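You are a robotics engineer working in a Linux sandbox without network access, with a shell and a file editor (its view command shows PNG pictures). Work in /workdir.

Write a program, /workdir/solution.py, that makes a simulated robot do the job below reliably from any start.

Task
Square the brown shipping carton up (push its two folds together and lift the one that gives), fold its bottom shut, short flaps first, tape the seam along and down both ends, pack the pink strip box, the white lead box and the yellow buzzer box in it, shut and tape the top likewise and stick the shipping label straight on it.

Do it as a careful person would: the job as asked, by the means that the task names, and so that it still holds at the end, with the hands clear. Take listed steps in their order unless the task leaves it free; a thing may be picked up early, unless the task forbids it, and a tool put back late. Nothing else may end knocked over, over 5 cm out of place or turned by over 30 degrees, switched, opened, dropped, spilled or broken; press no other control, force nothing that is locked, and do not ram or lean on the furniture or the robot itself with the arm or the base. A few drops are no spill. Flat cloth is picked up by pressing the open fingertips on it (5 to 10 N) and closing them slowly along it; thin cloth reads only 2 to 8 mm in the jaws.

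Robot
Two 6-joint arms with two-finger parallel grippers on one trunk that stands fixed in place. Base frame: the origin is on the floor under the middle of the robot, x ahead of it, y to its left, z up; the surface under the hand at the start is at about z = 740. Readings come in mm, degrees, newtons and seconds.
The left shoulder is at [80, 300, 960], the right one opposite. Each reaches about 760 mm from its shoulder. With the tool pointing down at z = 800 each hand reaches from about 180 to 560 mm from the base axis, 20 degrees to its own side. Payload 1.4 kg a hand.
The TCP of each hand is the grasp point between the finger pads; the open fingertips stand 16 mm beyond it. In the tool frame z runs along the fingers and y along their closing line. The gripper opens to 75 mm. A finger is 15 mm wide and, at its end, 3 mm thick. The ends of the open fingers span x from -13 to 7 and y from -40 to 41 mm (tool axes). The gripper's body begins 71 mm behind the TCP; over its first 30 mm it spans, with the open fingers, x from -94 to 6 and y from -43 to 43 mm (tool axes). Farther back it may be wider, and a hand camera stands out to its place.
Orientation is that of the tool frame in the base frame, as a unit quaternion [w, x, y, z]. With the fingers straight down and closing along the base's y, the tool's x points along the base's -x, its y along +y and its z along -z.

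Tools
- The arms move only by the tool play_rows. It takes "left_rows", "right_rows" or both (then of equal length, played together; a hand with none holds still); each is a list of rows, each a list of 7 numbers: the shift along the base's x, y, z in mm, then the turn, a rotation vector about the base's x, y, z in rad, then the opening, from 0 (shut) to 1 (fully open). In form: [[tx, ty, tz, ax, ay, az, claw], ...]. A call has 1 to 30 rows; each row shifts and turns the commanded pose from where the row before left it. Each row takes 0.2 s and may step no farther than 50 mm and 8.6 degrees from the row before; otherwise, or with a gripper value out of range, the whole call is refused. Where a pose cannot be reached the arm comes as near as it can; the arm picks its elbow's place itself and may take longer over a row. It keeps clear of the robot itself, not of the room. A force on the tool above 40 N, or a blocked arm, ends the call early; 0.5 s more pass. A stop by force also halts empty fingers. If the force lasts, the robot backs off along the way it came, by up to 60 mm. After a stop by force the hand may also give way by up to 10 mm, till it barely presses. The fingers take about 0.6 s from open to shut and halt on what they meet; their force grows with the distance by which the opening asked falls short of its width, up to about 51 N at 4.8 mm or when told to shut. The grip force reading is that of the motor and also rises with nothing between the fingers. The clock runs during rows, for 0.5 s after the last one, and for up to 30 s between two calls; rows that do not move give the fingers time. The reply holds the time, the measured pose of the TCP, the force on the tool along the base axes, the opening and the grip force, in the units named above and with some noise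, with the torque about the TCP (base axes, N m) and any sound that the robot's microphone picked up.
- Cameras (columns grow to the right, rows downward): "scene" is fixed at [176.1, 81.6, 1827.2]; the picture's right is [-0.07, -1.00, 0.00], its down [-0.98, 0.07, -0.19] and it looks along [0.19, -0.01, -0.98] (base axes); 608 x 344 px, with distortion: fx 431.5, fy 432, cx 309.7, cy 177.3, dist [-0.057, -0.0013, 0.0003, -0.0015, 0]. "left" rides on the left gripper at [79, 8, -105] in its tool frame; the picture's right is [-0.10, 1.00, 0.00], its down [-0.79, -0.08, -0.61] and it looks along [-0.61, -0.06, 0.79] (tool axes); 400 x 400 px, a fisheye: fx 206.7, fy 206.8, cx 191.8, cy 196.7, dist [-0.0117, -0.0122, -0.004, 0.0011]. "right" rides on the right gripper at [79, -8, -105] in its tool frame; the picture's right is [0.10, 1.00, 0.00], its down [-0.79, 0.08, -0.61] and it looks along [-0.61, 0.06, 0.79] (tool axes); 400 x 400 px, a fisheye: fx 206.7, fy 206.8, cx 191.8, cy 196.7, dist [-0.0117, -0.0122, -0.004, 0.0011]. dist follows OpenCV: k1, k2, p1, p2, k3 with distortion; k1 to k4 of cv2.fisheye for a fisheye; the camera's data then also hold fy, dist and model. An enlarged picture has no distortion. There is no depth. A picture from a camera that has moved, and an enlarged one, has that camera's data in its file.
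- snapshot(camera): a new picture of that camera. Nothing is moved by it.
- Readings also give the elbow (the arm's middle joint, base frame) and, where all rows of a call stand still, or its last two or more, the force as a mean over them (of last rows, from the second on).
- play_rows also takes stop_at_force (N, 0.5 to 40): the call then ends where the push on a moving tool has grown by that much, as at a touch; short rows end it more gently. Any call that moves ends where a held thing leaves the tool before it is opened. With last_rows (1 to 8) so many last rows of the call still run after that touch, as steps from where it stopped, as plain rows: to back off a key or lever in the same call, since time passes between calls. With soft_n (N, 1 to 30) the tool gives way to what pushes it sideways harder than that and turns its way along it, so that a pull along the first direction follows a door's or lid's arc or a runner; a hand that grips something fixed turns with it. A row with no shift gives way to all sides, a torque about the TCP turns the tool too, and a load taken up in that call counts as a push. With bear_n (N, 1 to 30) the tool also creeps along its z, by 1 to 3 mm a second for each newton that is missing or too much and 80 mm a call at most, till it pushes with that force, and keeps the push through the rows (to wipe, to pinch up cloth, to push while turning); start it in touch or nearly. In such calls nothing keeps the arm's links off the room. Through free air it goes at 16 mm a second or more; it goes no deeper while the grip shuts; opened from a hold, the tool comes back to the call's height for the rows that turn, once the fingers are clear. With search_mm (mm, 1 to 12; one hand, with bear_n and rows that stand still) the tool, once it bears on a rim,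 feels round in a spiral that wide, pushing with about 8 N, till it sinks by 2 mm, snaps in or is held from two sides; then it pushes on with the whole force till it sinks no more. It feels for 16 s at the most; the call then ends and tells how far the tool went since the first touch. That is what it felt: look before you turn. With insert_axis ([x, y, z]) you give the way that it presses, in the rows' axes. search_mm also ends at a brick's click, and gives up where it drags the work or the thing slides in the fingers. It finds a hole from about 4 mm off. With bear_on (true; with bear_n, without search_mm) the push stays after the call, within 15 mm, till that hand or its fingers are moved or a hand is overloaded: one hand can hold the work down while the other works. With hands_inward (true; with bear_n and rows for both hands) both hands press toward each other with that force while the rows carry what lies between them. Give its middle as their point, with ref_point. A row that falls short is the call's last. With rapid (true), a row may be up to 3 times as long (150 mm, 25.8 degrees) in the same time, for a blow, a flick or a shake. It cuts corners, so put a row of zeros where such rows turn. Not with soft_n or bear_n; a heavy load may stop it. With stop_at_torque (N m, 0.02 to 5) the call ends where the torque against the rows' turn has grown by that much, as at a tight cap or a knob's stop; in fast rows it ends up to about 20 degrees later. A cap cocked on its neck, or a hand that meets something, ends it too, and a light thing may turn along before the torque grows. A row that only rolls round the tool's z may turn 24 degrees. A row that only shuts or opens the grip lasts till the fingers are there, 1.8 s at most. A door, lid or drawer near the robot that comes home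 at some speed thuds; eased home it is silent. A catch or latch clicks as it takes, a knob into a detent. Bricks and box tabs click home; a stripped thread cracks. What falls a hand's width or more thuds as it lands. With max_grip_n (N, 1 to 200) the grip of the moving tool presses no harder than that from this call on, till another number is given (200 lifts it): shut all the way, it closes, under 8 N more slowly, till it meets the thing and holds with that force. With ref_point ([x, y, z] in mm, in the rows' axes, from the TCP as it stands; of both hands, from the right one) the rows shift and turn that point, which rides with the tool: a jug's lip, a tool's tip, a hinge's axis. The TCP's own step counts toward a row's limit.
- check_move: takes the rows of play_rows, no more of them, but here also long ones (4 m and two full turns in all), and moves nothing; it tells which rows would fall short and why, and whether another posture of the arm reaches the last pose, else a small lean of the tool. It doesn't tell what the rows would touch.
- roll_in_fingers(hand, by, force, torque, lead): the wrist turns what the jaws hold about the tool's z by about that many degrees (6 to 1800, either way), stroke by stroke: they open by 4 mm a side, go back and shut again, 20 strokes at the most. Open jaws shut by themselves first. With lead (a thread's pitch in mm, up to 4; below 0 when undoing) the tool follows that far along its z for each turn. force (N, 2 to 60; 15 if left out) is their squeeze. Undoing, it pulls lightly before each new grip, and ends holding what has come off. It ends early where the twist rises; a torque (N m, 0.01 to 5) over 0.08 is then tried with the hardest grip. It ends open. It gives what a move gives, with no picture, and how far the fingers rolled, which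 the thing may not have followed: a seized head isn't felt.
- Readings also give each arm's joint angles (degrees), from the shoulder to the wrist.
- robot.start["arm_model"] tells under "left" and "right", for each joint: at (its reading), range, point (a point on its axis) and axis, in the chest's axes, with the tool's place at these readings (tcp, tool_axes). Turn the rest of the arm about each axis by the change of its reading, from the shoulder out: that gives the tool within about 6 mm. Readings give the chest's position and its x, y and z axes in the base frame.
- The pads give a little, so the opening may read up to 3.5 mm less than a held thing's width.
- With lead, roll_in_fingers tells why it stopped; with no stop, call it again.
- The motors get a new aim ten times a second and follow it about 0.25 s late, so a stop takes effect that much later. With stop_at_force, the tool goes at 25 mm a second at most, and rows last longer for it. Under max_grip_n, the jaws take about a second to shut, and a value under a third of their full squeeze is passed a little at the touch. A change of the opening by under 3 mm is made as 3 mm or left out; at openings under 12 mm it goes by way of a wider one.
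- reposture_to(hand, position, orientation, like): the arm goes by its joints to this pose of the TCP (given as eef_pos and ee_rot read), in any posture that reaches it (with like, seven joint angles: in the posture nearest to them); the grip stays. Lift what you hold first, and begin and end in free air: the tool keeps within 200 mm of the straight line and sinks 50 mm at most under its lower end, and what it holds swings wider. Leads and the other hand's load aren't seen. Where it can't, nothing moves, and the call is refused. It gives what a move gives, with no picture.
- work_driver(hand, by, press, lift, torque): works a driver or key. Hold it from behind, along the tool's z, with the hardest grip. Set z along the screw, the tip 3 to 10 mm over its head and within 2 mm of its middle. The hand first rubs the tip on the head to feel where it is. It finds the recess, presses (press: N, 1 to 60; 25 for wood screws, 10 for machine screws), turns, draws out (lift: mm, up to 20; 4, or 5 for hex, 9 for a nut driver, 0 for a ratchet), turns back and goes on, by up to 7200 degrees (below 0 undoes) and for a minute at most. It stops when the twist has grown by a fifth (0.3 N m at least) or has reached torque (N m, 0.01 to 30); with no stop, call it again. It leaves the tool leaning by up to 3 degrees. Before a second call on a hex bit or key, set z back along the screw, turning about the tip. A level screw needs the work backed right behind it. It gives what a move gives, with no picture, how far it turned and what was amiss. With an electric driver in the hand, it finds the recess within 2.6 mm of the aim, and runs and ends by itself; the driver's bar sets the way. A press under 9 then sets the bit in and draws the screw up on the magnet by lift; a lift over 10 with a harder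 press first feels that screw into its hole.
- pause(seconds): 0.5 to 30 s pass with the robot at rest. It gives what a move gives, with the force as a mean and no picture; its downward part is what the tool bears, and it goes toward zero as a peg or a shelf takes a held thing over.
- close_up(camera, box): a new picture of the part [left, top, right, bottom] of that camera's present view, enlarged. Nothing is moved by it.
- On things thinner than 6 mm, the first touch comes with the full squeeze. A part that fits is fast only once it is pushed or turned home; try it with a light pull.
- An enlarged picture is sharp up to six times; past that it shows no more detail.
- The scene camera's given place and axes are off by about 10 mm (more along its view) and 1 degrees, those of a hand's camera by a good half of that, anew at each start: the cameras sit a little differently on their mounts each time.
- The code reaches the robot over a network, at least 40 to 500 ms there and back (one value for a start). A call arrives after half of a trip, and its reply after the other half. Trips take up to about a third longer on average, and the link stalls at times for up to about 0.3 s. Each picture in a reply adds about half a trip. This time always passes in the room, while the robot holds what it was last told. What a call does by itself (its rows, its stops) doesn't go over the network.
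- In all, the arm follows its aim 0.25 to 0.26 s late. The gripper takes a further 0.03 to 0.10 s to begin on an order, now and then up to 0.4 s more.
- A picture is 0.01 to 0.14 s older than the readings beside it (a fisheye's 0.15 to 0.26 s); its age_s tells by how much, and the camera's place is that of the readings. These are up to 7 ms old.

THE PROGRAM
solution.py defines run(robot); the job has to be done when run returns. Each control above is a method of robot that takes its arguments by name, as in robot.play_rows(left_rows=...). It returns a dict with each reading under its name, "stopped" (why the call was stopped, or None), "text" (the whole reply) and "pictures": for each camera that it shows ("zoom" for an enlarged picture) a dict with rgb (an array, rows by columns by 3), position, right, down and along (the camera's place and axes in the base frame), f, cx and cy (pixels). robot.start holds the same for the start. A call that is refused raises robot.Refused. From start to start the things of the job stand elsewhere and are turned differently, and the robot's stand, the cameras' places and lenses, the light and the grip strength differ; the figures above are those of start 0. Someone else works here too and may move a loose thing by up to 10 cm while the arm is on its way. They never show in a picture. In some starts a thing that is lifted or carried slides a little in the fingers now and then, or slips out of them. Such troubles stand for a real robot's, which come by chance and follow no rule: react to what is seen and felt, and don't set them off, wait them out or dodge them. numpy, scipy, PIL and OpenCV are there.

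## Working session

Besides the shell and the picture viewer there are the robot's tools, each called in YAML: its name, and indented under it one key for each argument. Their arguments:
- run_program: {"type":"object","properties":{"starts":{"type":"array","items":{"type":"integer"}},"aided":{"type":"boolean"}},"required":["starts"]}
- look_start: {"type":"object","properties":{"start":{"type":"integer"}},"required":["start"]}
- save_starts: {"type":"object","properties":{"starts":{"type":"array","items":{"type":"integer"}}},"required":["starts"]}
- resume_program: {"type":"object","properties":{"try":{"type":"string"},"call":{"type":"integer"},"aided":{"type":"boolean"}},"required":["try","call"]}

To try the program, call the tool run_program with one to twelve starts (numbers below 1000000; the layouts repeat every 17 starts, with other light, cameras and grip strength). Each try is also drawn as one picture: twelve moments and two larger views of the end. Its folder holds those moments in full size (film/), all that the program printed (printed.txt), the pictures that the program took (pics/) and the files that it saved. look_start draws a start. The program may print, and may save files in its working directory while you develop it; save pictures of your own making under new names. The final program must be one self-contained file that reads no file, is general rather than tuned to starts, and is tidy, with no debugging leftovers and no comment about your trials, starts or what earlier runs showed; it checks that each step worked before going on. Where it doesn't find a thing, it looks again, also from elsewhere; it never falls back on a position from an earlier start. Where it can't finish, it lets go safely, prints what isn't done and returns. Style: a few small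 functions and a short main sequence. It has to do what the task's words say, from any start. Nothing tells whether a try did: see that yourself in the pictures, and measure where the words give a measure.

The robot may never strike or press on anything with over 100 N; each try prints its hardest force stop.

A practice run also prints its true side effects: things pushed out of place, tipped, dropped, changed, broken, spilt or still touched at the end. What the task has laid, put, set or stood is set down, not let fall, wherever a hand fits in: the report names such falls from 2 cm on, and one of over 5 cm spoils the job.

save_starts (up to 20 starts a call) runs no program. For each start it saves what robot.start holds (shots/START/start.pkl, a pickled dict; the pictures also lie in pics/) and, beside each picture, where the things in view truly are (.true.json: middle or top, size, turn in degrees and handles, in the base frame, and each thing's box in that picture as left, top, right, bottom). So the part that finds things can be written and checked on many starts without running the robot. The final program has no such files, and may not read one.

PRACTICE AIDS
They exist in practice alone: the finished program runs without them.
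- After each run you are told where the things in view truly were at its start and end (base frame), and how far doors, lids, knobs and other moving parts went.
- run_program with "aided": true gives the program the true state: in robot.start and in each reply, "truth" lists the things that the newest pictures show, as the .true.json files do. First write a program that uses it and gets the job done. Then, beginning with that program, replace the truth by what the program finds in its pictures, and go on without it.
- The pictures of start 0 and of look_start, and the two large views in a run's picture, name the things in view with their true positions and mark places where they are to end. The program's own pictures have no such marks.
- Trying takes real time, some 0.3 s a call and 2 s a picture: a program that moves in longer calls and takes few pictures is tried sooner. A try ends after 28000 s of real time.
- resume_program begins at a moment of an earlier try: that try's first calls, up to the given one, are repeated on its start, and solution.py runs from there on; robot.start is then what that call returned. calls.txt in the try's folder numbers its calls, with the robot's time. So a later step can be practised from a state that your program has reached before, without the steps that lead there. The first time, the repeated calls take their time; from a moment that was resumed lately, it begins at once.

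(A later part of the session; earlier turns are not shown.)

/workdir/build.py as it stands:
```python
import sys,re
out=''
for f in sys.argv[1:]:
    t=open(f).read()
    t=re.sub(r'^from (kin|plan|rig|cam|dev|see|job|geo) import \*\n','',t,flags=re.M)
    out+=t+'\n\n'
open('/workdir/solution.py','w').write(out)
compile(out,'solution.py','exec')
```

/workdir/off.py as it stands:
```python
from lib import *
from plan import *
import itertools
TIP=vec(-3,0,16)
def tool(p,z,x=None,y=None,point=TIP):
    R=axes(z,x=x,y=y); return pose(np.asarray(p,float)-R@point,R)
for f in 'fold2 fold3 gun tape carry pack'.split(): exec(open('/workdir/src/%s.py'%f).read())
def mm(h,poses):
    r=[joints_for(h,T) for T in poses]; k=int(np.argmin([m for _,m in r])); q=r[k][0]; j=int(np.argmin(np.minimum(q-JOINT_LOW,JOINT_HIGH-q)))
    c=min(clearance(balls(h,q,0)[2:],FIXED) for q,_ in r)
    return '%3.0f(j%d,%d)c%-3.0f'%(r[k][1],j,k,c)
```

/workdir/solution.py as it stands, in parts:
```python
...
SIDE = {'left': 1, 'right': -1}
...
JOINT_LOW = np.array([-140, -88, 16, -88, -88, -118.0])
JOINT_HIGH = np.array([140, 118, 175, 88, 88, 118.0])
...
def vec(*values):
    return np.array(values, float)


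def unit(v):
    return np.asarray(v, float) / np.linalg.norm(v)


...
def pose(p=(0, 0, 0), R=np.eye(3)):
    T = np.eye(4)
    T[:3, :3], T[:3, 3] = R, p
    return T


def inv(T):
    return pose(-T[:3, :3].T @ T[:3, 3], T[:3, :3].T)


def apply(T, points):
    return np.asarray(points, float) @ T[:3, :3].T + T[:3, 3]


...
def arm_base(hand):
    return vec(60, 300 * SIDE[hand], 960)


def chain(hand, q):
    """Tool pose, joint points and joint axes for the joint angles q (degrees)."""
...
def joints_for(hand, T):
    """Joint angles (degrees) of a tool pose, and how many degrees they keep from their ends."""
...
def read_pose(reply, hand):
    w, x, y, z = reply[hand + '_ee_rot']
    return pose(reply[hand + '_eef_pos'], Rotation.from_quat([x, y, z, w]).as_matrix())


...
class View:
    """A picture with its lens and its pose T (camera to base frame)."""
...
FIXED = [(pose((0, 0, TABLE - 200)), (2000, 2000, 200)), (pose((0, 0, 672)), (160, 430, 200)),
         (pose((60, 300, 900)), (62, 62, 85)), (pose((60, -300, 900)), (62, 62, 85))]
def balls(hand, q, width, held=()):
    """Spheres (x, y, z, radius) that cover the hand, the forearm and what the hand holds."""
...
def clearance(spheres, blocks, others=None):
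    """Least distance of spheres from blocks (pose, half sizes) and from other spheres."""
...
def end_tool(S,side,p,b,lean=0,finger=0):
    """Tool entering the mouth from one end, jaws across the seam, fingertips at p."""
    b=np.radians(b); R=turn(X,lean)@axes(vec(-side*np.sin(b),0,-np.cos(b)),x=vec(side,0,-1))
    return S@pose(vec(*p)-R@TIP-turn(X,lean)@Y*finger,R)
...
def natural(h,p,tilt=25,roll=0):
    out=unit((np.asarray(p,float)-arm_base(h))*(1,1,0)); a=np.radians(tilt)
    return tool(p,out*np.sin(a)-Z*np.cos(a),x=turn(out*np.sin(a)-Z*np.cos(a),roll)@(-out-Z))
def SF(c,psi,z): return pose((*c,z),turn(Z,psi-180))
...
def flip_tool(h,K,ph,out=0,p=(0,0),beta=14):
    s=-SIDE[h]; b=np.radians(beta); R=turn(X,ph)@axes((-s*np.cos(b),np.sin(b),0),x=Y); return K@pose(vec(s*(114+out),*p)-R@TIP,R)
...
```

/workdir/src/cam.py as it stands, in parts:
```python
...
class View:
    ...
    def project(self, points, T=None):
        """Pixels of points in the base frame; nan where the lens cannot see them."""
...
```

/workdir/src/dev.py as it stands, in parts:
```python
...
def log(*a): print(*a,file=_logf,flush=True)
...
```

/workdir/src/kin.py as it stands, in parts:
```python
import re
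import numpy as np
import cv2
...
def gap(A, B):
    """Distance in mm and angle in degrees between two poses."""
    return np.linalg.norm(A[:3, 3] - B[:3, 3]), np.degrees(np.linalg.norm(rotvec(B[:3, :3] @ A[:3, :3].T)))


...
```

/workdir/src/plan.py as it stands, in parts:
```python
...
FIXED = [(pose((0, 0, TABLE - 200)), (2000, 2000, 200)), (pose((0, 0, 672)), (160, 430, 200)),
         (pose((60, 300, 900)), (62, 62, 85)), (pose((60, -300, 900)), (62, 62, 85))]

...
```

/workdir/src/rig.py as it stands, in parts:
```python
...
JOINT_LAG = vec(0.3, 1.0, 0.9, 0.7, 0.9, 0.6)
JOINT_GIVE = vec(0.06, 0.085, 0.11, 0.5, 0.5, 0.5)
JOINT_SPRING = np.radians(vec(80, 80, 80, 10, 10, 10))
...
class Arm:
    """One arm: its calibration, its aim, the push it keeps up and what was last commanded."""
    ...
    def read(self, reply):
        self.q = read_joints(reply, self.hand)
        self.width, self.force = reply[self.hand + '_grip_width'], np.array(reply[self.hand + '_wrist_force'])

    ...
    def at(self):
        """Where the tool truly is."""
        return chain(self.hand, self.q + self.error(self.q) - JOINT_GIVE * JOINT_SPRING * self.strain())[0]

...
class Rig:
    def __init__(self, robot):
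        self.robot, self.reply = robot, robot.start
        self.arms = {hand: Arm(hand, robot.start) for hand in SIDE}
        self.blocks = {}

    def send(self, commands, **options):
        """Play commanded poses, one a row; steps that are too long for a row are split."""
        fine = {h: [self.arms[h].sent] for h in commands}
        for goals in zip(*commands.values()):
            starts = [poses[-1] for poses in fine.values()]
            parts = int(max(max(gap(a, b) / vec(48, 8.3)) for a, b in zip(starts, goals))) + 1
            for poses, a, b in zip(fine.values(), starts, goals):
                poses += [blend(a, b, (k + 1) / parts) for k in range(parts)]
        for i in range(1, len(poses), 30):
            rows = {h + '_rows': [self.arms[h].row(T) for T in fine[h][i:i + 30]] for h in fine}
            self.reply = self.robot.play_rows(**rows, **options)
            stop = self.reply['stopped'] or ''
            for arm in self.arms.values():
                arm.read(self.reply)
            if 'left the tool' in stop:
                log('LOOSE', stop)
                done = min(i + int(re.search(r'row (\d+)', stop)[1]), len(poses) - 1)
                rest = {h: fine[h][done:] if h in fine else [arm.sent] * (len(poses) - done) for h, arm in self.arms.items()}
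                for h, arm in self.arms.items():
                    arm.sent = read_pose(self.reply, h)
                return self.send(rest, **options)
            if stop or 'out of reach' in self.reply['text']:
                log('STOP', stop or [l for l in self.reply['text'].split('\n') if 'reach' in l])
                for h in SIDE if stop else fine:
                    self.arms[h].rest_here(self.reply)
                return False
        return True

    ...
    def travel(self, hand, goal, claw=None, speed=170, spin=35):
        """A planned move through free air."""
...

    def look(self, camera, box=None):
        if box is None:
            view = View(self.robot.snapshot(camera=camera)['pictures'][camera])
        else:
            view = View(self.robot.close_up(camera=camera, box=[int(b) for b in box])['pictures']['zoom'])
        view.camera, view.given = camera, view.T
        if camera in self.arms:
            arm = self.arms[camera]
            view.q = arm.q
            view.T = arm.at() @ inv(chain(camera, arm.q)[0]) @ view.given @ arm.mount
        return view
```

View /workdir/pics/m.png

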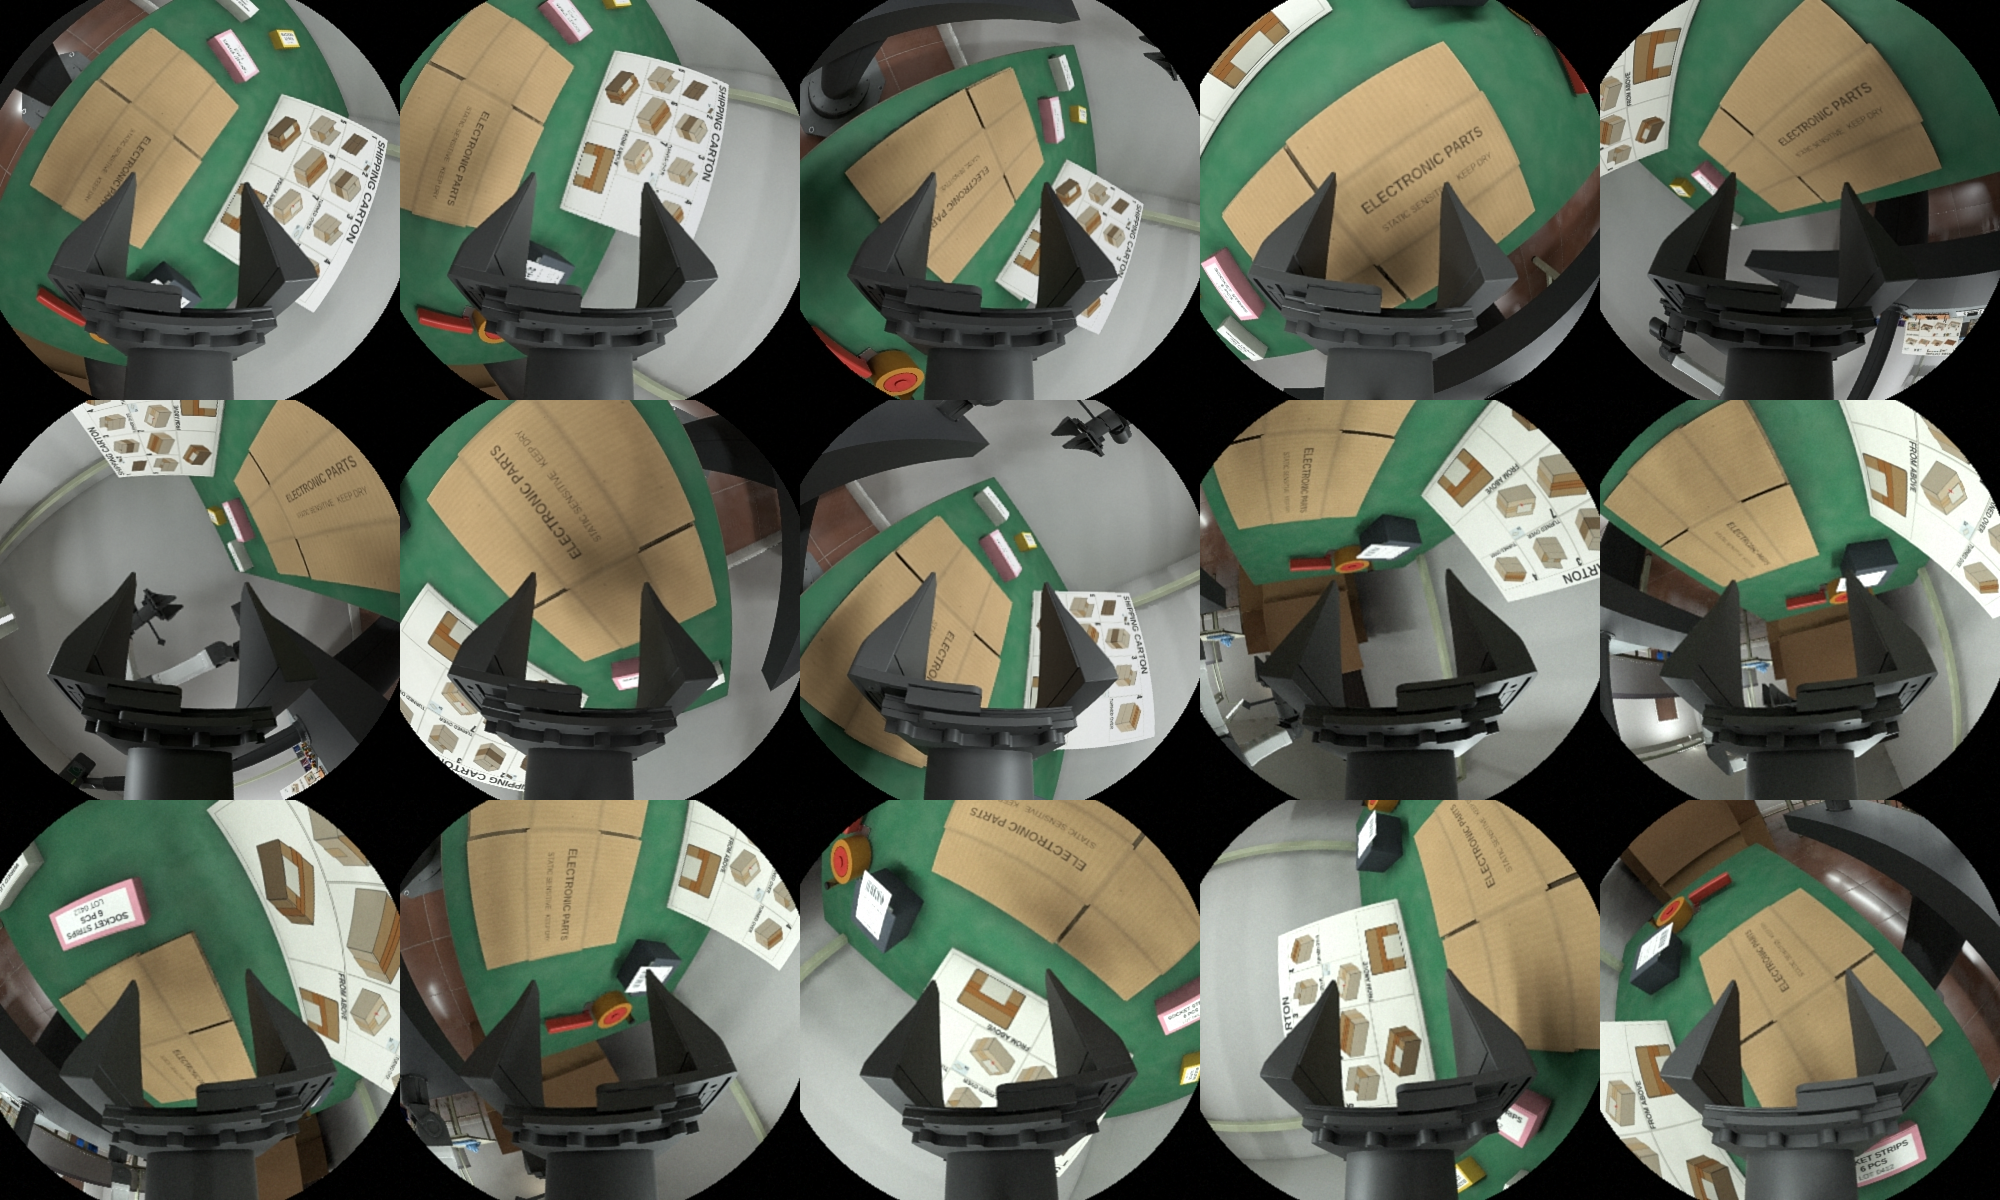

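```bash
cd /workdir; cat > des.py <<'E'
from off import *
rng=np.random.default_rng(0)
MAST=(pose((60,0,1300)),(45,45,500))
SAFE=FIXED+[MAST,(pose((0,0,740)),(2000,2000,78)),(pose((800,0,870)),(225,420,140))]
s0=pickle.load(open('shots/0/start.pkl','rb')); M={h:inv(read_pose(s0,h))@View(s0['pictures'][h]).T for h in SIDE}
def mirror(q): return q*(-1,1,1,1,-1,-1)
def sees(C,p,n,far):
    d=apply(inv(C),p); r=np.linalg.norm(d); a=np.degrees(np.arctan2(d[1],d[2])); b=np.degrees(np.arccos(d[2]/r))
    return b<50 and a<8 and 150<r<far and unit(C[:3,3]-p)@n>.5
LN=vec(-.87,0,.5)
def ok(q):
    T=chain('left',q)[0]; C=T@M['left']
    if not .2<q[2] or np.linalg.norm(T[:3,3]-arm_base('left'))<230: return False
    a=sum(sees(C,vec(690,y,z),LN,520) for y in (-120,0,120) for z in (820,920)); b=sum(sees(C,vec(x,y,745),Z,450) for x in (320,440) for y in (-120,0,120))
    if a<3 and a+b<6: return False
    s=balls('left',q,75); return clearance(s,SAFE)>25 and s[:,1].min()>-130
cand=[]
while len(cand)<1500:
    q=rng.uniform(JOINT_LOW+10,JOINT_HIGH-10); q[0]=rng.uniform(-80,40)
    if ok(q): cand.append(q)
cand=np.array(cand); pickle.dump(cand,open('cand.pkl','wb')); print(cand.min(0),cand.max(0))
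def J(h,q):
    T,P,A=chain(h,q); C=T@M[h]; c=C[:3,3]; k=np.pi/180; Jm=np.zeros((6,30)); o=0 if h=='left' else 12
    Jm[:3,o:o+6]=np.cross(A,c-P).T*k; Jm[3:,o:o+6]=A.T; Jm[:3,o+6:o+9]=C[:3,:3]; Jm[3:,o+9:o+12]=C[:3,:3]
    Jm[:3,24:27]=np.eye(3); Jm[:3,27:]=np.cross(np.eye(3),c-vec(500,0,800)).T*k; Jm[3:,27:]=np.eye(3)
    W=np.diag([1/1.2]*3+[1/.2]*3); return (W@Jm).T@(W@Jm)
H=np.array([J('left',q)+J('right',mirror(q)) for q in cand]); P0=np.diag(np.r_[np.tile([3]*6+[3]*3+[.6]*3,2),[1e3]*6]**-2.)
S=SF((400,-30),90,918); work=[end_tool(S,-1,(-80,0,20),34),end_tool(S,-1,(-80,77,50),69),natural('left',(400,300,760),0),natural('left',(600,200,760),30),natural('left',(380,100,760),0),flip_tool('left',SF((420,0),90,866),-33)]
G=np.zeros((30,30))
for T in work:
    q=joints_for('left',T)[0]; T,P,A=chain('left',q); Jw=np.zeros((3,30)); Jw[:,:6]=np.cross(A,apply(T,TIP)-P).T*np.pi/180; G+=Jw.T@Jw/len(work)
for n in (6,8,10,12):
    pick=list(rng.choice(len(cand),n))
    for it in range(4):
        for i in range(n):
            B=P0+H[pick[:i]+pick[i+1:]].sum(0); sc=np.einsum('nij,ji->n',np.linalg.inv(B+H),G); pick[i]=int(sc.argmin())
    print(n,np.sqrt(sc.min())); print(cand[pick].round().astype(int).tolist())
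E
time python3 des.py; ls -la --time-style=full-iso runs/033_start0/solution.py runs/033_start0/cal.pkl; tail -2 runs/033_start0/calls.txt | cut -c1-200
```

```text
[ -66.56  -45.77   26.34  -77.9   -77.38 -107.98] [ 34.15  63.21 164.5   77.86  77.84 107.95]
6 1.5026465347598401
[[-64, -3, 161, -67, 44, -5], [-25, 53, 60, 67, -32, -42], [26, 23, 148, -61, -71, -93], [-58, 50, 30, 74, 76, -58], [-53, 39, 34, 73, 31, 94], [18, -9, 133, 1, -70, 108]]
8 1.3063343290522451
[[-3, -24, 164, -58, -22, 78], [27, 54, 31, 73, -66, -73], [-62, 33, 81, 75, 27, -89], [26, 23, 148, -61, -71, -93], [-53, 39, 34, 73, 31, 94], [-64, -3, 161, -67, 44, -5], [-55, 34, 68, 75, 9, 91], [-58, 50, 30, 74, 76, -58]]
10 1.1811944230332259
[[-13, 44, 34, 73, -61, -21], [-53, 39, 34, 73, 31, 94], [-3, -24, 164, -58, -22, 78], [-40, -46, 159, -18, 37, -70], [-58, 50, 30, 74, 76, -58], [27, 54, 31, 73, -66, -73], [-62, 33, 81, 75, 27, -89], [26, 23, 148, -61, -71, -93], [-64, -3, 161, -67, 44, -5], [-55, 34, 68, 75, 9, 91]]
12 1.0981258604624884
[[-50, 53, 37, 78, 13, 27], [-65, 5, 158, -69, 66, -47], [-35, 44, 49, 77, -6, -107], [-53, 39, 34, 73, 31, 94], [34, 28, 126, -15, -69, -100], [-13, 44, 34, 73, -61, -21], [-3, -24, 164, -58, -22, 78], [28, 17, 148, -72, -61, -81], [-58, 50, 30, 74, 76, -58], [-62, 33, 81, 75, 27, -89], [-63, -19, 162, -24, 39, 57], [-53, 39, 34, 73, 31, 94]]
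-rw-r--r-- 1 agent agent 43423554 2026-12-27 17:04:43.544242452 +0000 runs/033_start0/cal.pkl
-rw-r--r-- 1 agent agent    19848 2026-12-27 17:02:27.394375859 +0000 runs/033_start0/solution.py
271 307.5 s pause
272 307.6 s snapshot
real	0m30.889s
user	0m29.886s
sys	0m0.330s
```

```bash
cd /workdir; mkdir -p fin; cp src/kin.py src/cam.py src/plan.py src/rig.py fin/; cat > des2.py <<'E'
exec(open('des.py').read().split('cand=[]')[0])
Q=[[-13,44,34,73,-61,-21],[-53,39,34,73,31,94],[-3,-24,164,-58,-22,78],[-40,-46,159,-18,37,-70],[-58,50,30,74,76,-58],[27,54,31,73,-66,-73],[-62,33,81,75,27,-89],[26,23,148,-61,-71,-93],[-64,-3,161,-67,44,-5]]
Q+=[joints_for('left',natural('left',p,t,r))[0].round().tolist() for p,t,r in (((370,420,900),22,0),((470,200,900),25,0),((370,60,900),20,-30))]
Q=np.array(Q,float); park=vec(35,-15,100,70,0,0); print(chain('left',park)[0][:3,3]); Q=np.vstack([park,Q]); n=len(Q)
D=np.zeros((n,n))
for i in range(n):
    for j in range(i):
        way=np.linspace(Q[i],Q[j],16); P=[chain('left',q)[0] for q in way]; c=min(clearance(balls('left',q,75),SAFE) for q in way)
        D[i,j]=D[j,i]=sum(max(gap(a,b)/vec(240,41)) for a,b in zip(P,P[1:]))+(2+(20-c)/20)*(c<20)
best=(1e9,None)
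for t in range(60):
    o=[0]+list(rng.permutation(n-1)+1); L=lambda o:sum(D[a,b] for a,b in zip(o,o[1:]+o[:1])); imp=True
    while imp:
        imp=False
        for i in range(1,n):
            for j in range(i+1,n):
                p=o[:i]+o[i:j+1][::-1]+o[j+1:]
                if L(p)<L(o)-1e-9: o,imp=p,True
    if L(o)<best[0]: best=(L(o),o)
o=best[1]; print(best,[round(D[a,b],1) for a,b in zip(o,o[1:]+o[:1])]); print(Q[o].astype(int).tolist()); print([round(clearance(balls('left',q,75),SAFE)) for q in Q[o]]); print([round(balls('left',q,75)[:,1].min()) for q in Q[o]])
E
python3 des2.py
```

```text
[ 266.58  444.65 1059.79]
(np.float64(22.127769367524678), [0, np.int64(10), np.int64(11), np.int64(2), np.int64(3), np.int64(9), np.int64(5), np.int64(7), np.int64(12), np.int64(1), np.int64(6), np.int64(4), np.int64(8)]) [np.float64(0.8), np.float64(1.0), np.float64(3.1), np.float64(2.0), np.float64(2.1), np.float64(1.3), np.float64(1.3), np.float64(1.1), np.float64(1.3), np.float64(2.0), np.float64(2.3), np.float64(1.5), np.float64(2.6)]
[[35, -15, 100, 70, 0, 0], [21, 3, 117, 38, 0, 0], [-14, 19, 99, 37, 0, 0], [-53, 39, 34, 73, 31, 94], [-3, -24, 164, -58, -22, 78], [-64, -3, 161, -67, 44, -5], [-58, 50, 30, 74, 76, -58], [-62, 33, 81, 75, 27, -89], [-35, 16, 101, 42, -1, -27], [-13, 44, 34, 73, -61, -21], [27, 54, 31, 73, -66, -73], [-40, -46, 159, -18, 37, -70], [26, 23, 148, -61, -71, -93]]
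[124, 81, 48, 78, 46, 34, 59, 40, 78, 84, 47, 78, 37]
[272, 312, 140, -119, 215, -4, -128, -87, 14, 22, 361, 89, 267]
```

```bash
cd /workdir; python3 - <<'E'
import re
p=open('fin/plan.py').read()
p=p.replace("(pose((60, 300, 900)), (62, 62, 85)), (pose((60, -300, 900)), (62, 62, 85))]","(pose((60, 300, 900)), (62, 62, 85)), (pose((60, -300, 900)), (62, 62, 85)), (pose((60, 0, 1300)), (45, 45, 500))]")
open('fin/plan.py','w').write(p)
r=open('fin/rig.py').read()
r=r.replace("JOINT_GIVE = vec(0.06, 0.085, 0.11, 0.5, 0.5, 0.5)","JOINT_GIVE = vec(0.06, 0.085, 0.06, 0.42, 0.65, 0.5)")
r=r[:r.index("    def look(self")]+'''    def look(self, camera, box=None):
        """A picture, taken at rest, with the camera's corrected pose."""
        if self.moved and camera in self.arms:
            self.reply, self.moved = self.robot.pause(seconds=0.5), False
            for arm in self.arms.values():
                arm.read(self.reply)
        if box is None:
            reply = self.robot.snapshot(camera=camera)
        else:
            reply = self.robot.close_up(camera=camera, box=[int(b) for b in box])
        view = View(reply['pictures'][camera if box is None else 'zoom'])
        view.camera, view.given = camera, view.T
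        view.arms = {h: copy.copy(arm) for h, arm in self.arms.items()}
        view.truth, view.time = reply.get('truth'), self.reply['time']  #D
        self.correct(view)
        return view

    def correct(self, view):
        if view.camera in self.arms:
            arm = self.arms[view.camera]
            view.T = arm.at() @ inv(chain(arm.hand, arm.q)[0]) @ view.given @ arm.mount
        else:
            view.T = self.scene_shift @ view.given
'''
r=r.replace("        self.blocks = {}\n","        self.blocks, self.moved, self.scene_shift = {}, False, np.eye(4)\n")
r=r.replace("            stop = self.reply['stopped'] or ''\n","            stop, self.moved = self.reply['stopped'] or '', True\n")
r=re.sub(r"(log\(.*\))\n",r"\1  #D\n",r)
open('fin/rig.py','w').write(r)
k=open('fin/kin.py').read().replace("import re\n","import copy\nimport re\n"); open('fin/kin.py','w').write(k)
E
cat > fin/x1.py <<'E'
PARK = vec(35, -15, 100, 70, 0, 0)
LOOKS = [(21, 3, 117, 38, 0, 0), (-14, 19, 99, 37, 0, 0), (-53, 39, 34, 73, 31, 94), (-3, -24, 164, -58, -22, 78),
         (-64, -3, 161, -67, 44, -5), (-58, 50, 30, 74, 76, -58), (-62, 33, 81, 75, 27, -89), (-35, 16, 101, 42, -1, -27),
         (-13, 44, 34, 73, -61, -21), (27, 54, 31, 73, -66, -73), (-40, -46, 159, -18, 37, -70), (26, 23, 148, -61, -71, -93)]
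def posture(hand, q):
    return chain(hand, vec(*q) * (SIDE[hand], 1, 1, 1, SIDE[hand], SIDE[hand]))[0]
def dump(views,name):
    pickle.dump([{**v.__dict__,'arms':{h:a.__dict__ for h,a in v.arms.items()}} for v in views],open(name,'wb'))
def run(robot):
    rig=Rig(robot); rig.blocks={'things':(pose((0,0,740)),(2000,2000,78)),'leaflet':(pose((800,0,870)),(225,420,140))}
    V=[]
    for h in SIDE: rig.travel(h,posture(h,PARK),1,speed=220,spin=40)
    v=rig.look('scene'); V.append(v)
    for c in ((690,100,880),(690,-100,880),(390,30,745),(560,-380,800),(450,300,770)):
        p=v.project(vec(*c)); r=150*v.f[0]/np.linalg.norm(vec(*c)-v.T[:3,3]); H,W=v.rgb.shape[:2]
        if np.isfinite(p).all() and 0<p[0]<W and 0<p[1]<H: V.append(rig.look('scene',[max(0,p[0]-r*W/H),max(0,p[1]-r),min(W,p[0]+r*W/H),min(H,p[1]+r)]))
    for h in SIDE:
        for q in LOOKS:
            rig.travel(h,posture(h,q),speed=220,spin=40); V.append(rig.look(h))
        rig.travel(h,posture(h,PARK),speed=220,spin=40)
    dump(V,'cal.pkl'); log(rig.reply['time'])
E
cat > m.sh <<'E'
cd /workdir; python3 build.py fin/kin.py fin/cam.py fin/plan.py fin/rig.py src/dev.py "$@"
E
chmod +x m.sh; ./m.sh fin/x1.py
```

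```text
(no output)
```

run_program:
  starts: [1,5,8,16]
  aided: true

```text
start 1: the program ran to its end; ended at 102 s after 82 calls; force stops 0; side effects: none; picture: runs/097_start1/film.png
truly, at the start (base frame, mm): pink strip box middle [407.0, 228.0, 758.0], turned -69.0 degrees; brown shipping carton inside top [370.0, 24.0, 818.0], turned -85.0 degrees; white lead box middle [398.0, 392.0, 759.0], turned -108.0 degrees; yellow buzzer box middle [522.0, 283.0, 757.0], turned -89.0 degrees; shipping label middle [536.0, -283.0, 815.0], turned -85.0 degrees; brown shipping carton back bottom flap middle [338.0, -129.0, 751.0], turned to 0.0 degrees (shut 90.0, open 0.0); brown shipping carton left bottom flap middle [327.0, 56.0, 748.0], turned to 0.0 degrees (shut 90.0, open 0.0); brown shipping carton left wall middle [412.0, 63.0, 748.0], turned to 2.0 degrees (shut 90.0, open 0.0); brown shipping carton front bottom flap middle [326.0, 21.0, 742.0], turned to 0.0 degrees (shut 90.0, open 0.0); brown shipping carton back wall middle [426.0, -122.0, 751.0], turned to 178.0 degrees (shut 90.0, open 0.0); brown shipping carton left top flap middle [496.0, 69.0, 748.0], turned to 0.0 degrees (shut 90.0, open 0.0); brown shipping carton front top flap middle [503.0, 35.0, 742.0], turned to 0.0 degrees (shut 90.0, open 0.0); brown shipping carton back top flap middle [515.0, -115.0, 751.0], turned to 0.0 degrees (shut 90.0, open 0.0); label feeder middle [562.0, -281.0, 777.0], turned -85.0 degrees
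truly, at the end (base frame, mm): brown shipping carton middle [414.0, 28.0, 742.0], turned -85.0 degrees; pink strip box middle [407.0, 228.0, 758.0], turned -69.0 degrees; brown shipping carton inside top [370.0, 24.0, 818.0], turned -85.0 degrees; white lead box middle [398.0, 392.0, 759.0], turned -108.0 degrees; yellow buzzer box middle [522.0, 283.0, 757.0], turned -89.0 degrees; shipping label middle [536.0, -283.0, 815.0], turned -85.0 degrees; red tape gun middle [537.0, -466.0, 769.0], turned 0.0 degrees; brown shipping carton right bottom flap middle [344.0, -164.0, 744.0], turned to -0.0 degrees (shut 90.0, open 0.0); label feeder middle [562.0, -281.0, 777.0], turned -85.0 degrees
truly, parts that move: brown shipping carton back bottom flap turns from 90 (shut) to 0 (open) degrees: 0 at the start, 0 to 0 on the way, 0 at the end; brown shipping carton left bottom flap turns from 90 (shut) to 0 (open) degrees: 0 at the start, 0 to 0 on the way, 0 at the end; brown shipping carton left wall turns from 90 (shut) to 0 (open) degrees: 2 at the start, 2 to 2 on the way, 2 at the end; brown shipping carton front bottom flap turns from 90 (shut) to 0 (open) degrees: 0 at the start, 0 to 0 on the way, 0 at the end; brown shipping carton back wall turns from 90 (shut) to 0 (open) degrees: 178 at the start, 178 to 178 on the way, 178 at the end; brown shipping carton left top flap turns from 90 (shut) to 0 (open) degrees: 0 at the start, 0 to 0 on the way, 0 at the end; brown shipping carton front top flap turns from 90 (shut) to 0 (open) degrees: 0 at the start, 0 to 0 on the way, 0 at the end; brown shipping carton back top flap turns from 90 (shut) to 0 (open) degrees: 0 at the start, 0 to 0 on the way, 0 at the end

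start 5: the program ran to its end; ended at 98 s after 82 calls; force stops 0; side effects: none; picture: runs/097_start5/film.png
truly, at the start (base frame, mm): pink strip box middle [435.0, 65.0, 758.0], turned 8.0 degrees; brown shipping carton inside top [352.0, -106.0, 818.0], turned -99.0 degrees; white lead box middle [459.0, 279.0, 759.0], turned 76.0 degrees; yellow buzzer box middle [647.0, 211.0, 757.0], turned -174.0 degrees; shipping label middle [565.0, -440.0, 815.0], turned -95.0 degrees; brown shipping carton front bottom flap middle [308.0, -99.0, 742.0], turned to 0.0 degrees (shut 90.0, open 0.0); brown shipping carton left bottom flap middle [317.0, -65.0, 748.0], turned to 0.0 degrees (shut 90.0, open 0.0); brown shipping carton back bottom flap middle [285.0, -248.0, 751.0], turned to 0.0 degrees (shut 90.0, open 0.0); brown shipping carton left wall middle [401.0, -78.0, 748.0], turned to 2.0 degrees (shut 90.0, open 0.0); brown shipping carton back wall middle [373.0, -261.0, 751.0], turned to 178.0 degrees (shut 90.0, open 0.0); brown shipping carton left top flap middle [485.0, -91.0, 748.0], turned to 0.0 degrees (shut 90.0, open 0.0); brown shipping carton front top flap middle [484.0, -126.0, 742.0], turned to 0.0 degrees (shut 90.0, open 0.0); brown shipping carton back top flap middle [461.0, -274.0, 751.0], turned to 0.0 degrees (shut 90.0, open 0.0); leaflet middle [729.0, -122.0, 873.0], turned -95.0 degrees
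truly, at the end (base frame, mm): brown shipping carton middle [396.0, -113.0, 742.0], turned -99.0 degrees; pink strip box middle [435.0, 65.0, 758.0], turned 8.0 degrees; brown shipping carton inside top [352.0, -106.0, 818.0], turned -99.0 degrees; white lead box middle [459.0, 279.0, 759.0], turned 76.0 degrees; yellow buzzer box middle [647.0, 211.0, 757.0], turned -174.0 degrees; shipping label middle [565.0, -440.0, 815.0], turned -95.0 degrees; brown shipping carton right bottom flap middle [284.0, -283.0, 744.0], turned to -0.0 degrees (shut 90.0, open 0.0); brown shipping carton back bottom flap middle [285.0, -248.0, 751.0], turned to 0.0 degrees (shut 90.0, open 0.0); brown shipping carton back wall middle [373.0, -261.0, 751.0], turned to 178.0 degrees (shut 90.0, open 0.0); brown shipping carton back top flap middle [461.0, -274.0, 751.0], turned to 0.0 degrees (shut 90.0, open 0.0); label feeder middle [591.0, -442.0, 777.0], turned -95.0 degrees; red tape gun middle [538.0, -605.0, 769.0], turned 12.0 degrees
truly, parts that move: brown shipping carton front bottom flap turns from 90 (shut) to 0 (open) degrees: 0 at the start, 0 to 0 on the way, 0 at the end; brown shipping carton left bottom flap turns from 90 (shut) to 0 (open) degrees: 0 at the start, 0 to 0 on the way, 0 at the end; brown shipping carton back bottom flap turns from 90 (shut) to 0 (open) degrees: 0 at the start, 0 to 0 on the way, 0 at the end; brown shipping carton left wall turns from 90 (shut) to 0 (open) degrees: 2 at the start, 2 to 2 on the way, 2 at the end; brown shipping carton back wall turns from 90 (shut) to 0 (open) degrees: 178 at the start, 178 to 178 on the way, 178 at the end; brown shipping carton left top flap turns from 90 (shut) to 0 (open) degrees: 0 at the start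, 0 to 0 on the way, 0 at the end; brown shipping carton front top flap turns from 90 (shut) to 0 (open) degrees: 0 at the start, 0 to 0 on the way, 0 at the end; brown shipping carton back top flap turns from 90 (shut) to 0 (open) degrees: 0 at the start, 0 to 0 on the way, 0 at the end

start 8: the program ran to its end; ended at 102 s after 82 calls; force stops 0; side effects: none; picture: runs/097_start8/film.png
truly, at the start (base frame, mm): pink strip box middle [443.0, 120.0, 758.0], turned -47.0 degrees; brown shipping carton inside top [451.0, -77.0, 818.0], turned -121.0 degrees; white lead box middle [483.0, 330.0, 759.0], turned 63.0 degrees; yellow buzzer box middle [647.0, 233.0, 757.0], turned 43.0 degrees; shipping label middle [688.0, -386.0, 815.0], turned -82.0 degrees; red tape gun middle [483.0, -482.0, 769.0], turned 0.0 degrees; brown shipping carton left bottom flap middle [434.0, -26.0, 748.0], turned to 0.0 degrees (shut 90.0, open 0.0); brown shipping carton front bottom flap middle [413.0, -54.0, 742.0], turned to 0.0 degrees (shut 90.0, open 0.0); brown shipping carton right wall middle [395.0, -259.0, 744.0], turned to 2.0 degrees (shut 90.0, open 0.0); brown shipping carton left wall middle [507.0, -69.0, 748.0], turned to 2.0 degrees (shut 90.0, open 0.0); brown shipping carton back top flap middle [490.0, -274.0, 751.0], turned to 0.0 degrees (shut 90.0, open 0.0); brown shipping carton back wall middle [413.0, -228.0, 751.0], turned to 178.0 degrees (shut 90.0, open 0.0); brown shipping carton right bottom flap middle [322.0, -216.0, 744.0], turned to -0.0 degrees (shut 90.0, open 0.0); brown shipping carton back bottom flap middle [337.0, -183.0, 751.0], turned to 0.0 degrees (shut 90.0, open 0.0); brown shipping carton left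 top flap middle [581.0, -112.0, 748.0], turned to 0.0 degrees (shut 90.0, open 0.0); brown shipping carton front top flap middle [566.0, -144.0, 742.0], turned to 0.0 degrees (shut 90.0, open 0.0)
truly, at the end (base frame, mm): brown shipping carton middle [490.0, -99.0, 742.0], turned -121.0 degrees; pink strip box middle [443.0, 120.0, 758.0], turned -47.0 degrees; brown shipping carton inside top [451.0, -77.0, 818.0], turned -121.0 degrees; white lead box middle [483.0, 330.0, 759.0], turned 63.0 degrees; yellow buzzer box middle [647.0, 233.0, 757.0], turned 43.0 degrees; shipping label middle [688.0, -386.0, 815.0], turned -82.0 degrees; red tape gun middle [483.0, -482.0, 769.0], turned 0.0 degrees; brown shipping carton right wall middle [395.0, -259.0, 744.0], turned to 2.0 degrees (shut 90.0, open 0.0); brown shipping carton right bottom flap middle [322.0, -216.0, 744.0], turned to -0.0 degrees (shut 90.0, open 0.0); brown shipping carton back wall middle [413.0, -228.0, 751.0], turned to 178.0 degrees (shut 90.0, open 0.0); brown shipping carton back bottom flap middle [337.0, -183.0, 751.0], turned to 0.0 degrees (shut 90.0, open 0.0); brown shipping carton back top flap middle [490.0, -274.0, 751.0], turned to 0.0 degrees (shut 90.0, open 0.0)
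truly, parts that move: brown shipping carton left bottom flap turns from 90 (shut) to 0 (open) degrees: 0 at the start, 0 to 0 on the way, 0 at the end; brown shipping carton front bottom flap turns from 90 (shut) to 0 (open) degrees: 0 at the start, 0 to 0 on the way, 0 at the end; brown shipping carton right wall turns from 90 (shut) to 0 (open) degrees: 2 at the start, 2 to 2 on the way, 2 at the end; brown shipping carton left wall turns from 90 (shut) to 0 (open) degrees: 2 at the start, 2 to 2 on the way, 2 at the end; brown shipping carton back top flap turns from 90 (shut) to 0 (open) degrees: 0 at the start, 0 to 0 on the way, 0 at the end; brown shipping carton back wall turns from 90 (shut) to 0 (open) degrees: 178 at the start, 178 to 178 on the way, 178 at the end; brown shipping carton right bottom flap turns from 90 (shut) to 0 (open) degrees: -0 at the start, -0 to -0 on the way, -0 at the end; brown shipping carton back bottom flap turns from 90 (shut) to 0 (open) degrees: 0 at the start, 0 to 0 on the way, 0 at the end

start 16: the program ran to its end; ended at 109 s after 82 calls; force stops 1, the hardest at 40 N; side effects: none; picture: runs/097_start16/film.png
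truly, at the start (base frame, mm): pink strip box middle [240.0, 113.0, 758.0], turned -9.0 degrees; brown shipping carton inside top [403.0, -188.0, 818.0], turned -177.0 degrees; white lead box middle [399.0, 237.0, 759.0], turned 1.0 degrees; yellow buzzer box middle [512.0, 153.0, 757.0], turned 44.0 degrees; shipping label middle [455.0, -450.0, 815.0], turned -90.0 degrees; brown shipping carton back wall middle [255.0, -240.0, 751.0], turned to 178.0 degrees (shut 90.0, open 0.0); brown shipping carton back top flap middle [259.0, -329.0, 751.0], turned to 0.0 degrees (shut 90.0, open 0.0); brown shipping carton back bottom flap middle [251.0, -151.0, 751.0], turned to 0.0 degrees (shut 90.0, open 0.0); brown shipping carton left wall middle [440.0, -231.0, 748.0], turned to 2.0 degrees (shut 90.0, open 0.0); brown shipping carton front top flap middle [409.0, -322.0, 742.0], turned to 0.0 degrees (shut 90.0, open 0.0); brown shipping carton front bottom flap middle [401.0, -144.0, 742.0], turned to 0.0 degrees (shut 90.0, open 0.0); brown shipping carton left top flap middle [444.0, -316.0, 748.0], turned to 0.0 degrees (shut 90.0, open 0.0); brown shipping carton left bottom flap middle [436.0, -147.0, 748.0], turned to 0.0 degrees (shut 90.0, open 0.0); label feeder middle [481.0, -450.0, 777.0], turned -90.0 degrees; red tape gun middle [344.0, -576.0, 769.0], turned 10.0 degrees; leaflet middle [669.0, -130.0, 873.0], turned -90.0 degrees
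truly, at the end (base frame, mm): pink strip box middle [240.0, 113.0, 758.0], turned -9.0 degrees; brown shipping carton inside top [403.0, -188.0, 818.0], turned -177.0 degrees; white lead box middle [399.0, 237.0, 759.0], turned 1.0 degrees; yellow buzzer box middle [512.0, 153.0, 757.0], turned 44.0 degrees; shipping label middle [455.0, -450.0, 815.0], turned -90.0 degrees; red tape gun middle [344.0, -576.0, 769.0], turned 10.0 degrees; brown shipping carton back top flap middle [259.0, -329.0, 751.0], turned to 0.0 degrees (shut 90.0, open 0.0); label feeder middle [481.0, -450.0, 777.0], turned -90.0 degrees; brown shipping carton front top flap middle [409.0, -322.0, 742.0], turned to 0.0 degrees (shut 90.0, open 0.0); brown shipping carton back wall middle [255.0, -240.0, 751.0], turned to 178.0 degrees (shut 90.0, open 0.0); brown shipping carton left top flap middle [444.0, -316.0, 748.0], turned to 0.0 degrees (shut 90.0, open 0.0); brown shipping carton left wall middle [440.0, -231.0, 748.0], turned to 2.0 degrees (shut 90.0, open 0.0); brown shipping carton back bottom flap middle [251.0, -151.0, 751.0], turned to 0.0 degrees (shut 90.0, open 0.0)
truly, parts that move: brown shipping carton back wall turns from 90 (shut) to 0 (open) degrees: 178 at the start, 178 to 178 on the way, 178 at the end; brown shipping carton back top flap turns from 90 (shut) to 0 (open) degrees: 0 at the start, 0 to 0 on the way, 0 at the end; brown shipping carton back bottom flap turns from 90 (shut) to 0 (open) degrees: 0 at the start, 0 to 0 on the way, 0 at the end; brown shipping carton left wall turns from 90 (shut) to 0 (open) degrees: 2 at the start, 2 to 2 on the way, 2 at the end; brown shipping carton front top flap turns from 90 (shut) to 0 (open) degrees: 0 at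 the start, 0 to 0 on the way, 0 at the end; brown shipping carton front bottom flap turns from 90 (shut) to 0 (open) degrees: 0 at the start, 0 to 0 on the way, 0 at the end; brown shipping carton left top flap turns from 90 (shut) to 0 (open) degrees: 0 at the start, 0 to 0 on the way, 0 at the end; brown shipping carton left bottom flap turns from 90 (shut) to 0 (open) degrees: 0 at the start, 0 to 0 on the way, 0 at the end
```

```bash
cd /workdir; for r in $(ls -d runs/* | tail -4); do echo $r; cat $r/log.txt; ls -la --time-style=full-iso $r/solution.py $r/cal.pkl | cut -c24-70; done
```

```text
runs/097_start1
101.7
t 15415045 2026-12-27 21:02:49.147632156 +0000 
t    28280 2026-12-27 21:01:41.298404571 +0000 
runs/097_start16
STOP stopped in row 12 (left hand): the force on the tool passed its limit at 40 N (the readings are from after the stop); the commanded pose is now the measured one
STOP stopped in row 9 (left hand): the arm was blocked; the commanded pose is now the measured one
108.7
t 15425514 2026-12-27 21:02:52.191632026 +0000 
t    28280 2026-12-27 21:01:37.923158456 +0000 
runs/097_start5
STOP stopped in row 12 (left hand): the arm was blocked (forearm on something outside); the commanded pose is now the measured one
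STOP stopped in row 9 (left hand): the arm was blocked; the commanded pose is now the measured one
98.3
t 15421961 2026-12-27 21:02:48.667632176 +0000 
t    28280 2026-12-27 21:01:40.952287327 +0000 
runs/097_start8
101.7
t 15427159 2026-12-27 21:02:50.555632096 +0000 
t    28280 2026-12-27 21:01:40.355272775 +0000 
```

```bash
cd /workdir; cat >> lib.py <<'E'
from plan import *
_r=open('/workdir/fin/rig.py').read(); import re as _re; exec(_re.sub(r'^from \w+ import \*\n','',_r,flags=_re.M))
def load(path):
    out=[]
    for d in pickle.load(open(path,'rb')):
        v=View.__new__(View); v.__dict__.update(d); A={}
        for h,a in d['arms'].items(): A[h]=Arm.__new__(Arm); A[h].__dict__.update(a)
        v.arms=A; out.append(v)
    return out
E
python3 - <<'E'
from lib import *
for n in (5,16,1):
    V=load('runs/097_start%d/cal.pkl'%n)
    print(n,[ (v.camera[0],v.arms[v.camera].q.round().astype(int).tolist()) for v in V if v.camera=='left'][:9])
for n in range(17):
    s=pickle.load(open('shots/%d/start.pkl'%n,'rb')); print(n,s['chest position'],np.round(s['chest axes'],3).tolist()[0],s['left_eef_pos'],s['right_eef_pos'],np.round(s['pictures']['scene']['position']),s['arm_model']['left']['joints'][0]['point'] if 'joints' in s['arm_model']['left'] else '')
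E
head -30 runs/097_start5/calls.txt | cut -c1-200
```

```text
5 [('l', [21, 3, 117, 39, 0, 1]), ('l', [-14, 18, 99, 37, 0, 1]), ('l', [-53, 38, 35, 72, 31, 94]), ('l', [-3, -25, 164, -58, -22, 78]), ('l', [-64, -3, 161, -67, 44, -5]), ('l', [-58, 49, 30, 74, 76, -58]), ('l', [-62, 32, 81, 76, 27, -89]), ('l', [-35, 15, 101, 42, -1, -27]), ('l', [-13, 42, 35, 72, -61, -21])]
16 [('l', [21, 3, 117, 38, -1, 0]), ('l', [-14, 19, 99, 36, -1, 0]), ('l', [-53, 38, 33, 73, 31, 94]), ('l', [-3, -24, 164, -58, -22, 78]), ('l', [-64, -3, 161, -67, 44, -5]), ('l', [-58, 49, 30, 74, 76, -58]), ('l', [-62, 32, 82, 76, 27, -89]), ('l', [-35, 15, 101, 42, -1, -27]), ('l', [-13, 44, 34, 73, -61, -21])]
1 [('l', [21, 3, 117, 38, -1, 1]), ('l', [-14, 18, 99, 37, -2, 1]), ('l', [-53, 39, 33, 73, 32, 94]), ('l', [-3, -26, 164, -58, -23, 78]), ('l', [-64, -3, 160, -67, 44, -5]), ('l', [-58, 50, 28, 75, 76, -58]), ('l', [-62, 33, 81, 76, 27, -89]), ('l', [-35, 15, 101, 42, -1, -27]), ('l', [-13, 42, 35, 72, -61, -20])]
0 [-0.2, -0.1, 960.1] [1.0, -0.0, 0.0] [303.7, 307.8, 1006.7] [269.2, 2.4, 954.9] [ 176.   82. 1827.] 
1 [-0.0, -0.1, 959.9] [1.0, -0.0, 0.0] [337.1, 207.8, 982.5] [263.8, -62.7, 1009.0] [ 128.  333. 2103.] 
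2 [-0.1, -0.0, 959.9] [1.0, 0.0, 0.0] [304.2, 137.3, 1012.6] [313.6, -107.4, 954.4] [ 347.   46. 1783.] 
3 [0.2, -0.1, 960.0] [1.0, -0.0, 0.0] [338.4, 205.6, 982.7] [266.0, -63.3, 987.3] [ 297.   75. 1820.] 
4 [0.1, -0.0, 960.1] [1.0, -0.0, 0.0] [253.8, 473.8, 1006.8] [310.9, -118.2, 954.3] [  56.  176. 2134.] 
5 [-0.0, -0.0, 960.0] [1.0, -0.0, 0.0] [318.1, 92.0, 954.6] [304.1, -133.2, 954.1] [  58.  -83. 2136.] 
6 [0.2, 0.1, 959.9] [1.0, -0.0, 0.0] [290.9, 163.2, 1019.9] [252.6, -95.9, 1013.2] [ 283.  224. 1770.] 
7 [0.1, 0.2, 959.9] [1.0, -0.0, 0.0] [325.9, 222.0, 953.4] [285.4, -422.6, 981.6] [ 184. -251. 1767.] 
8 [0.1, 0.1, 960.1] [1.0, -0.0, 0.0] [355.4, 173.3, 954.1] [317.6, -529.7, 956.3] [  87. -839. 1841.] 
9 [-0.0, -0.1, 960.0] [1.0, -0.0, 0.0] [351.8, 179.0, 953.9] [312.3, -108.6, 954.0] [   7. -853. 1136.] 
10 [0.1, -0.2, 959.8] [1.0, -0.0, 0.0] [235.1, 495.6, 950.6] [324.6, -77.3, 953.3] [ 207.  206. 1827.] 
11 [-0.1, 0.1, 960.0] [1.0, 0.0, 0.0] [335.0, 210.2, 954.0] [314.7, -103.6, 954.1] [  68.  -50. 2105.] 
12 [-0.2, 0.1, 959.9] [1.0, -0.0, 0.0] [352.8, 178.0, 953.9] [318.8, -96.1, 954.1] [ 247.  270. 1742.] 
13 [-0.1, 0.2, 960.0] [1.0, -0.0, 0.0] [318.8, 90.2, 955.1] [344.9, -191.0, 953.7] [ 104.  293. 1823.] 
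14 [0.0, -0.1, 959.8] [1.0, -0.0, 0.0] [259.4, 83.8, 989.5] [350.1, -181.3, 953.6] [ 216.  119. 1798.] 
15 [0.1, 0.1, 960.0] [1.0, -0.0, 0.0] [320.9, 229.5, 953.8] [269.5, -30.2, 953.9] [ 168.  325. 1724.] 
16 [-0.0, 0.1, 960.1] [1.0, -0.0, 0.0] [269.9, 38.4, 978.3] [310.2, -242.4, 953.1] [  -52. -1035.  1676.] 
1 2.6 s play_rows
2 5.0 s play_rows
3 5.0 s snapshot
4 5.1 s close_up
5 5.2 s close_up
6 5.3 s close_up
7 5.4 s close_up
8 5.5 s close_up
9 7.1 s play_rows
10 8.2 s pause
11 8.2 s snapshot
12 10.1 s play_rows
13 11.1 s pause
14 11.2 s snapshot
15 15.0 s play_rows
16 16.0 s pause
17 16.2 s snapshot
18 19.2 s play_rows
19 20.3 s pause
20 20.3 s snapshot
21 23.1 s play_rows
22 24.2 s pause
23 24.2 s snapshot
24 26.4 s play_rows
25 27.4 s pause
26 27.5 s snapshot
27 29.8 s play_rows
28 30.9 s pause
29 30.9 s snapshot
30 32.7 s play_rows
```

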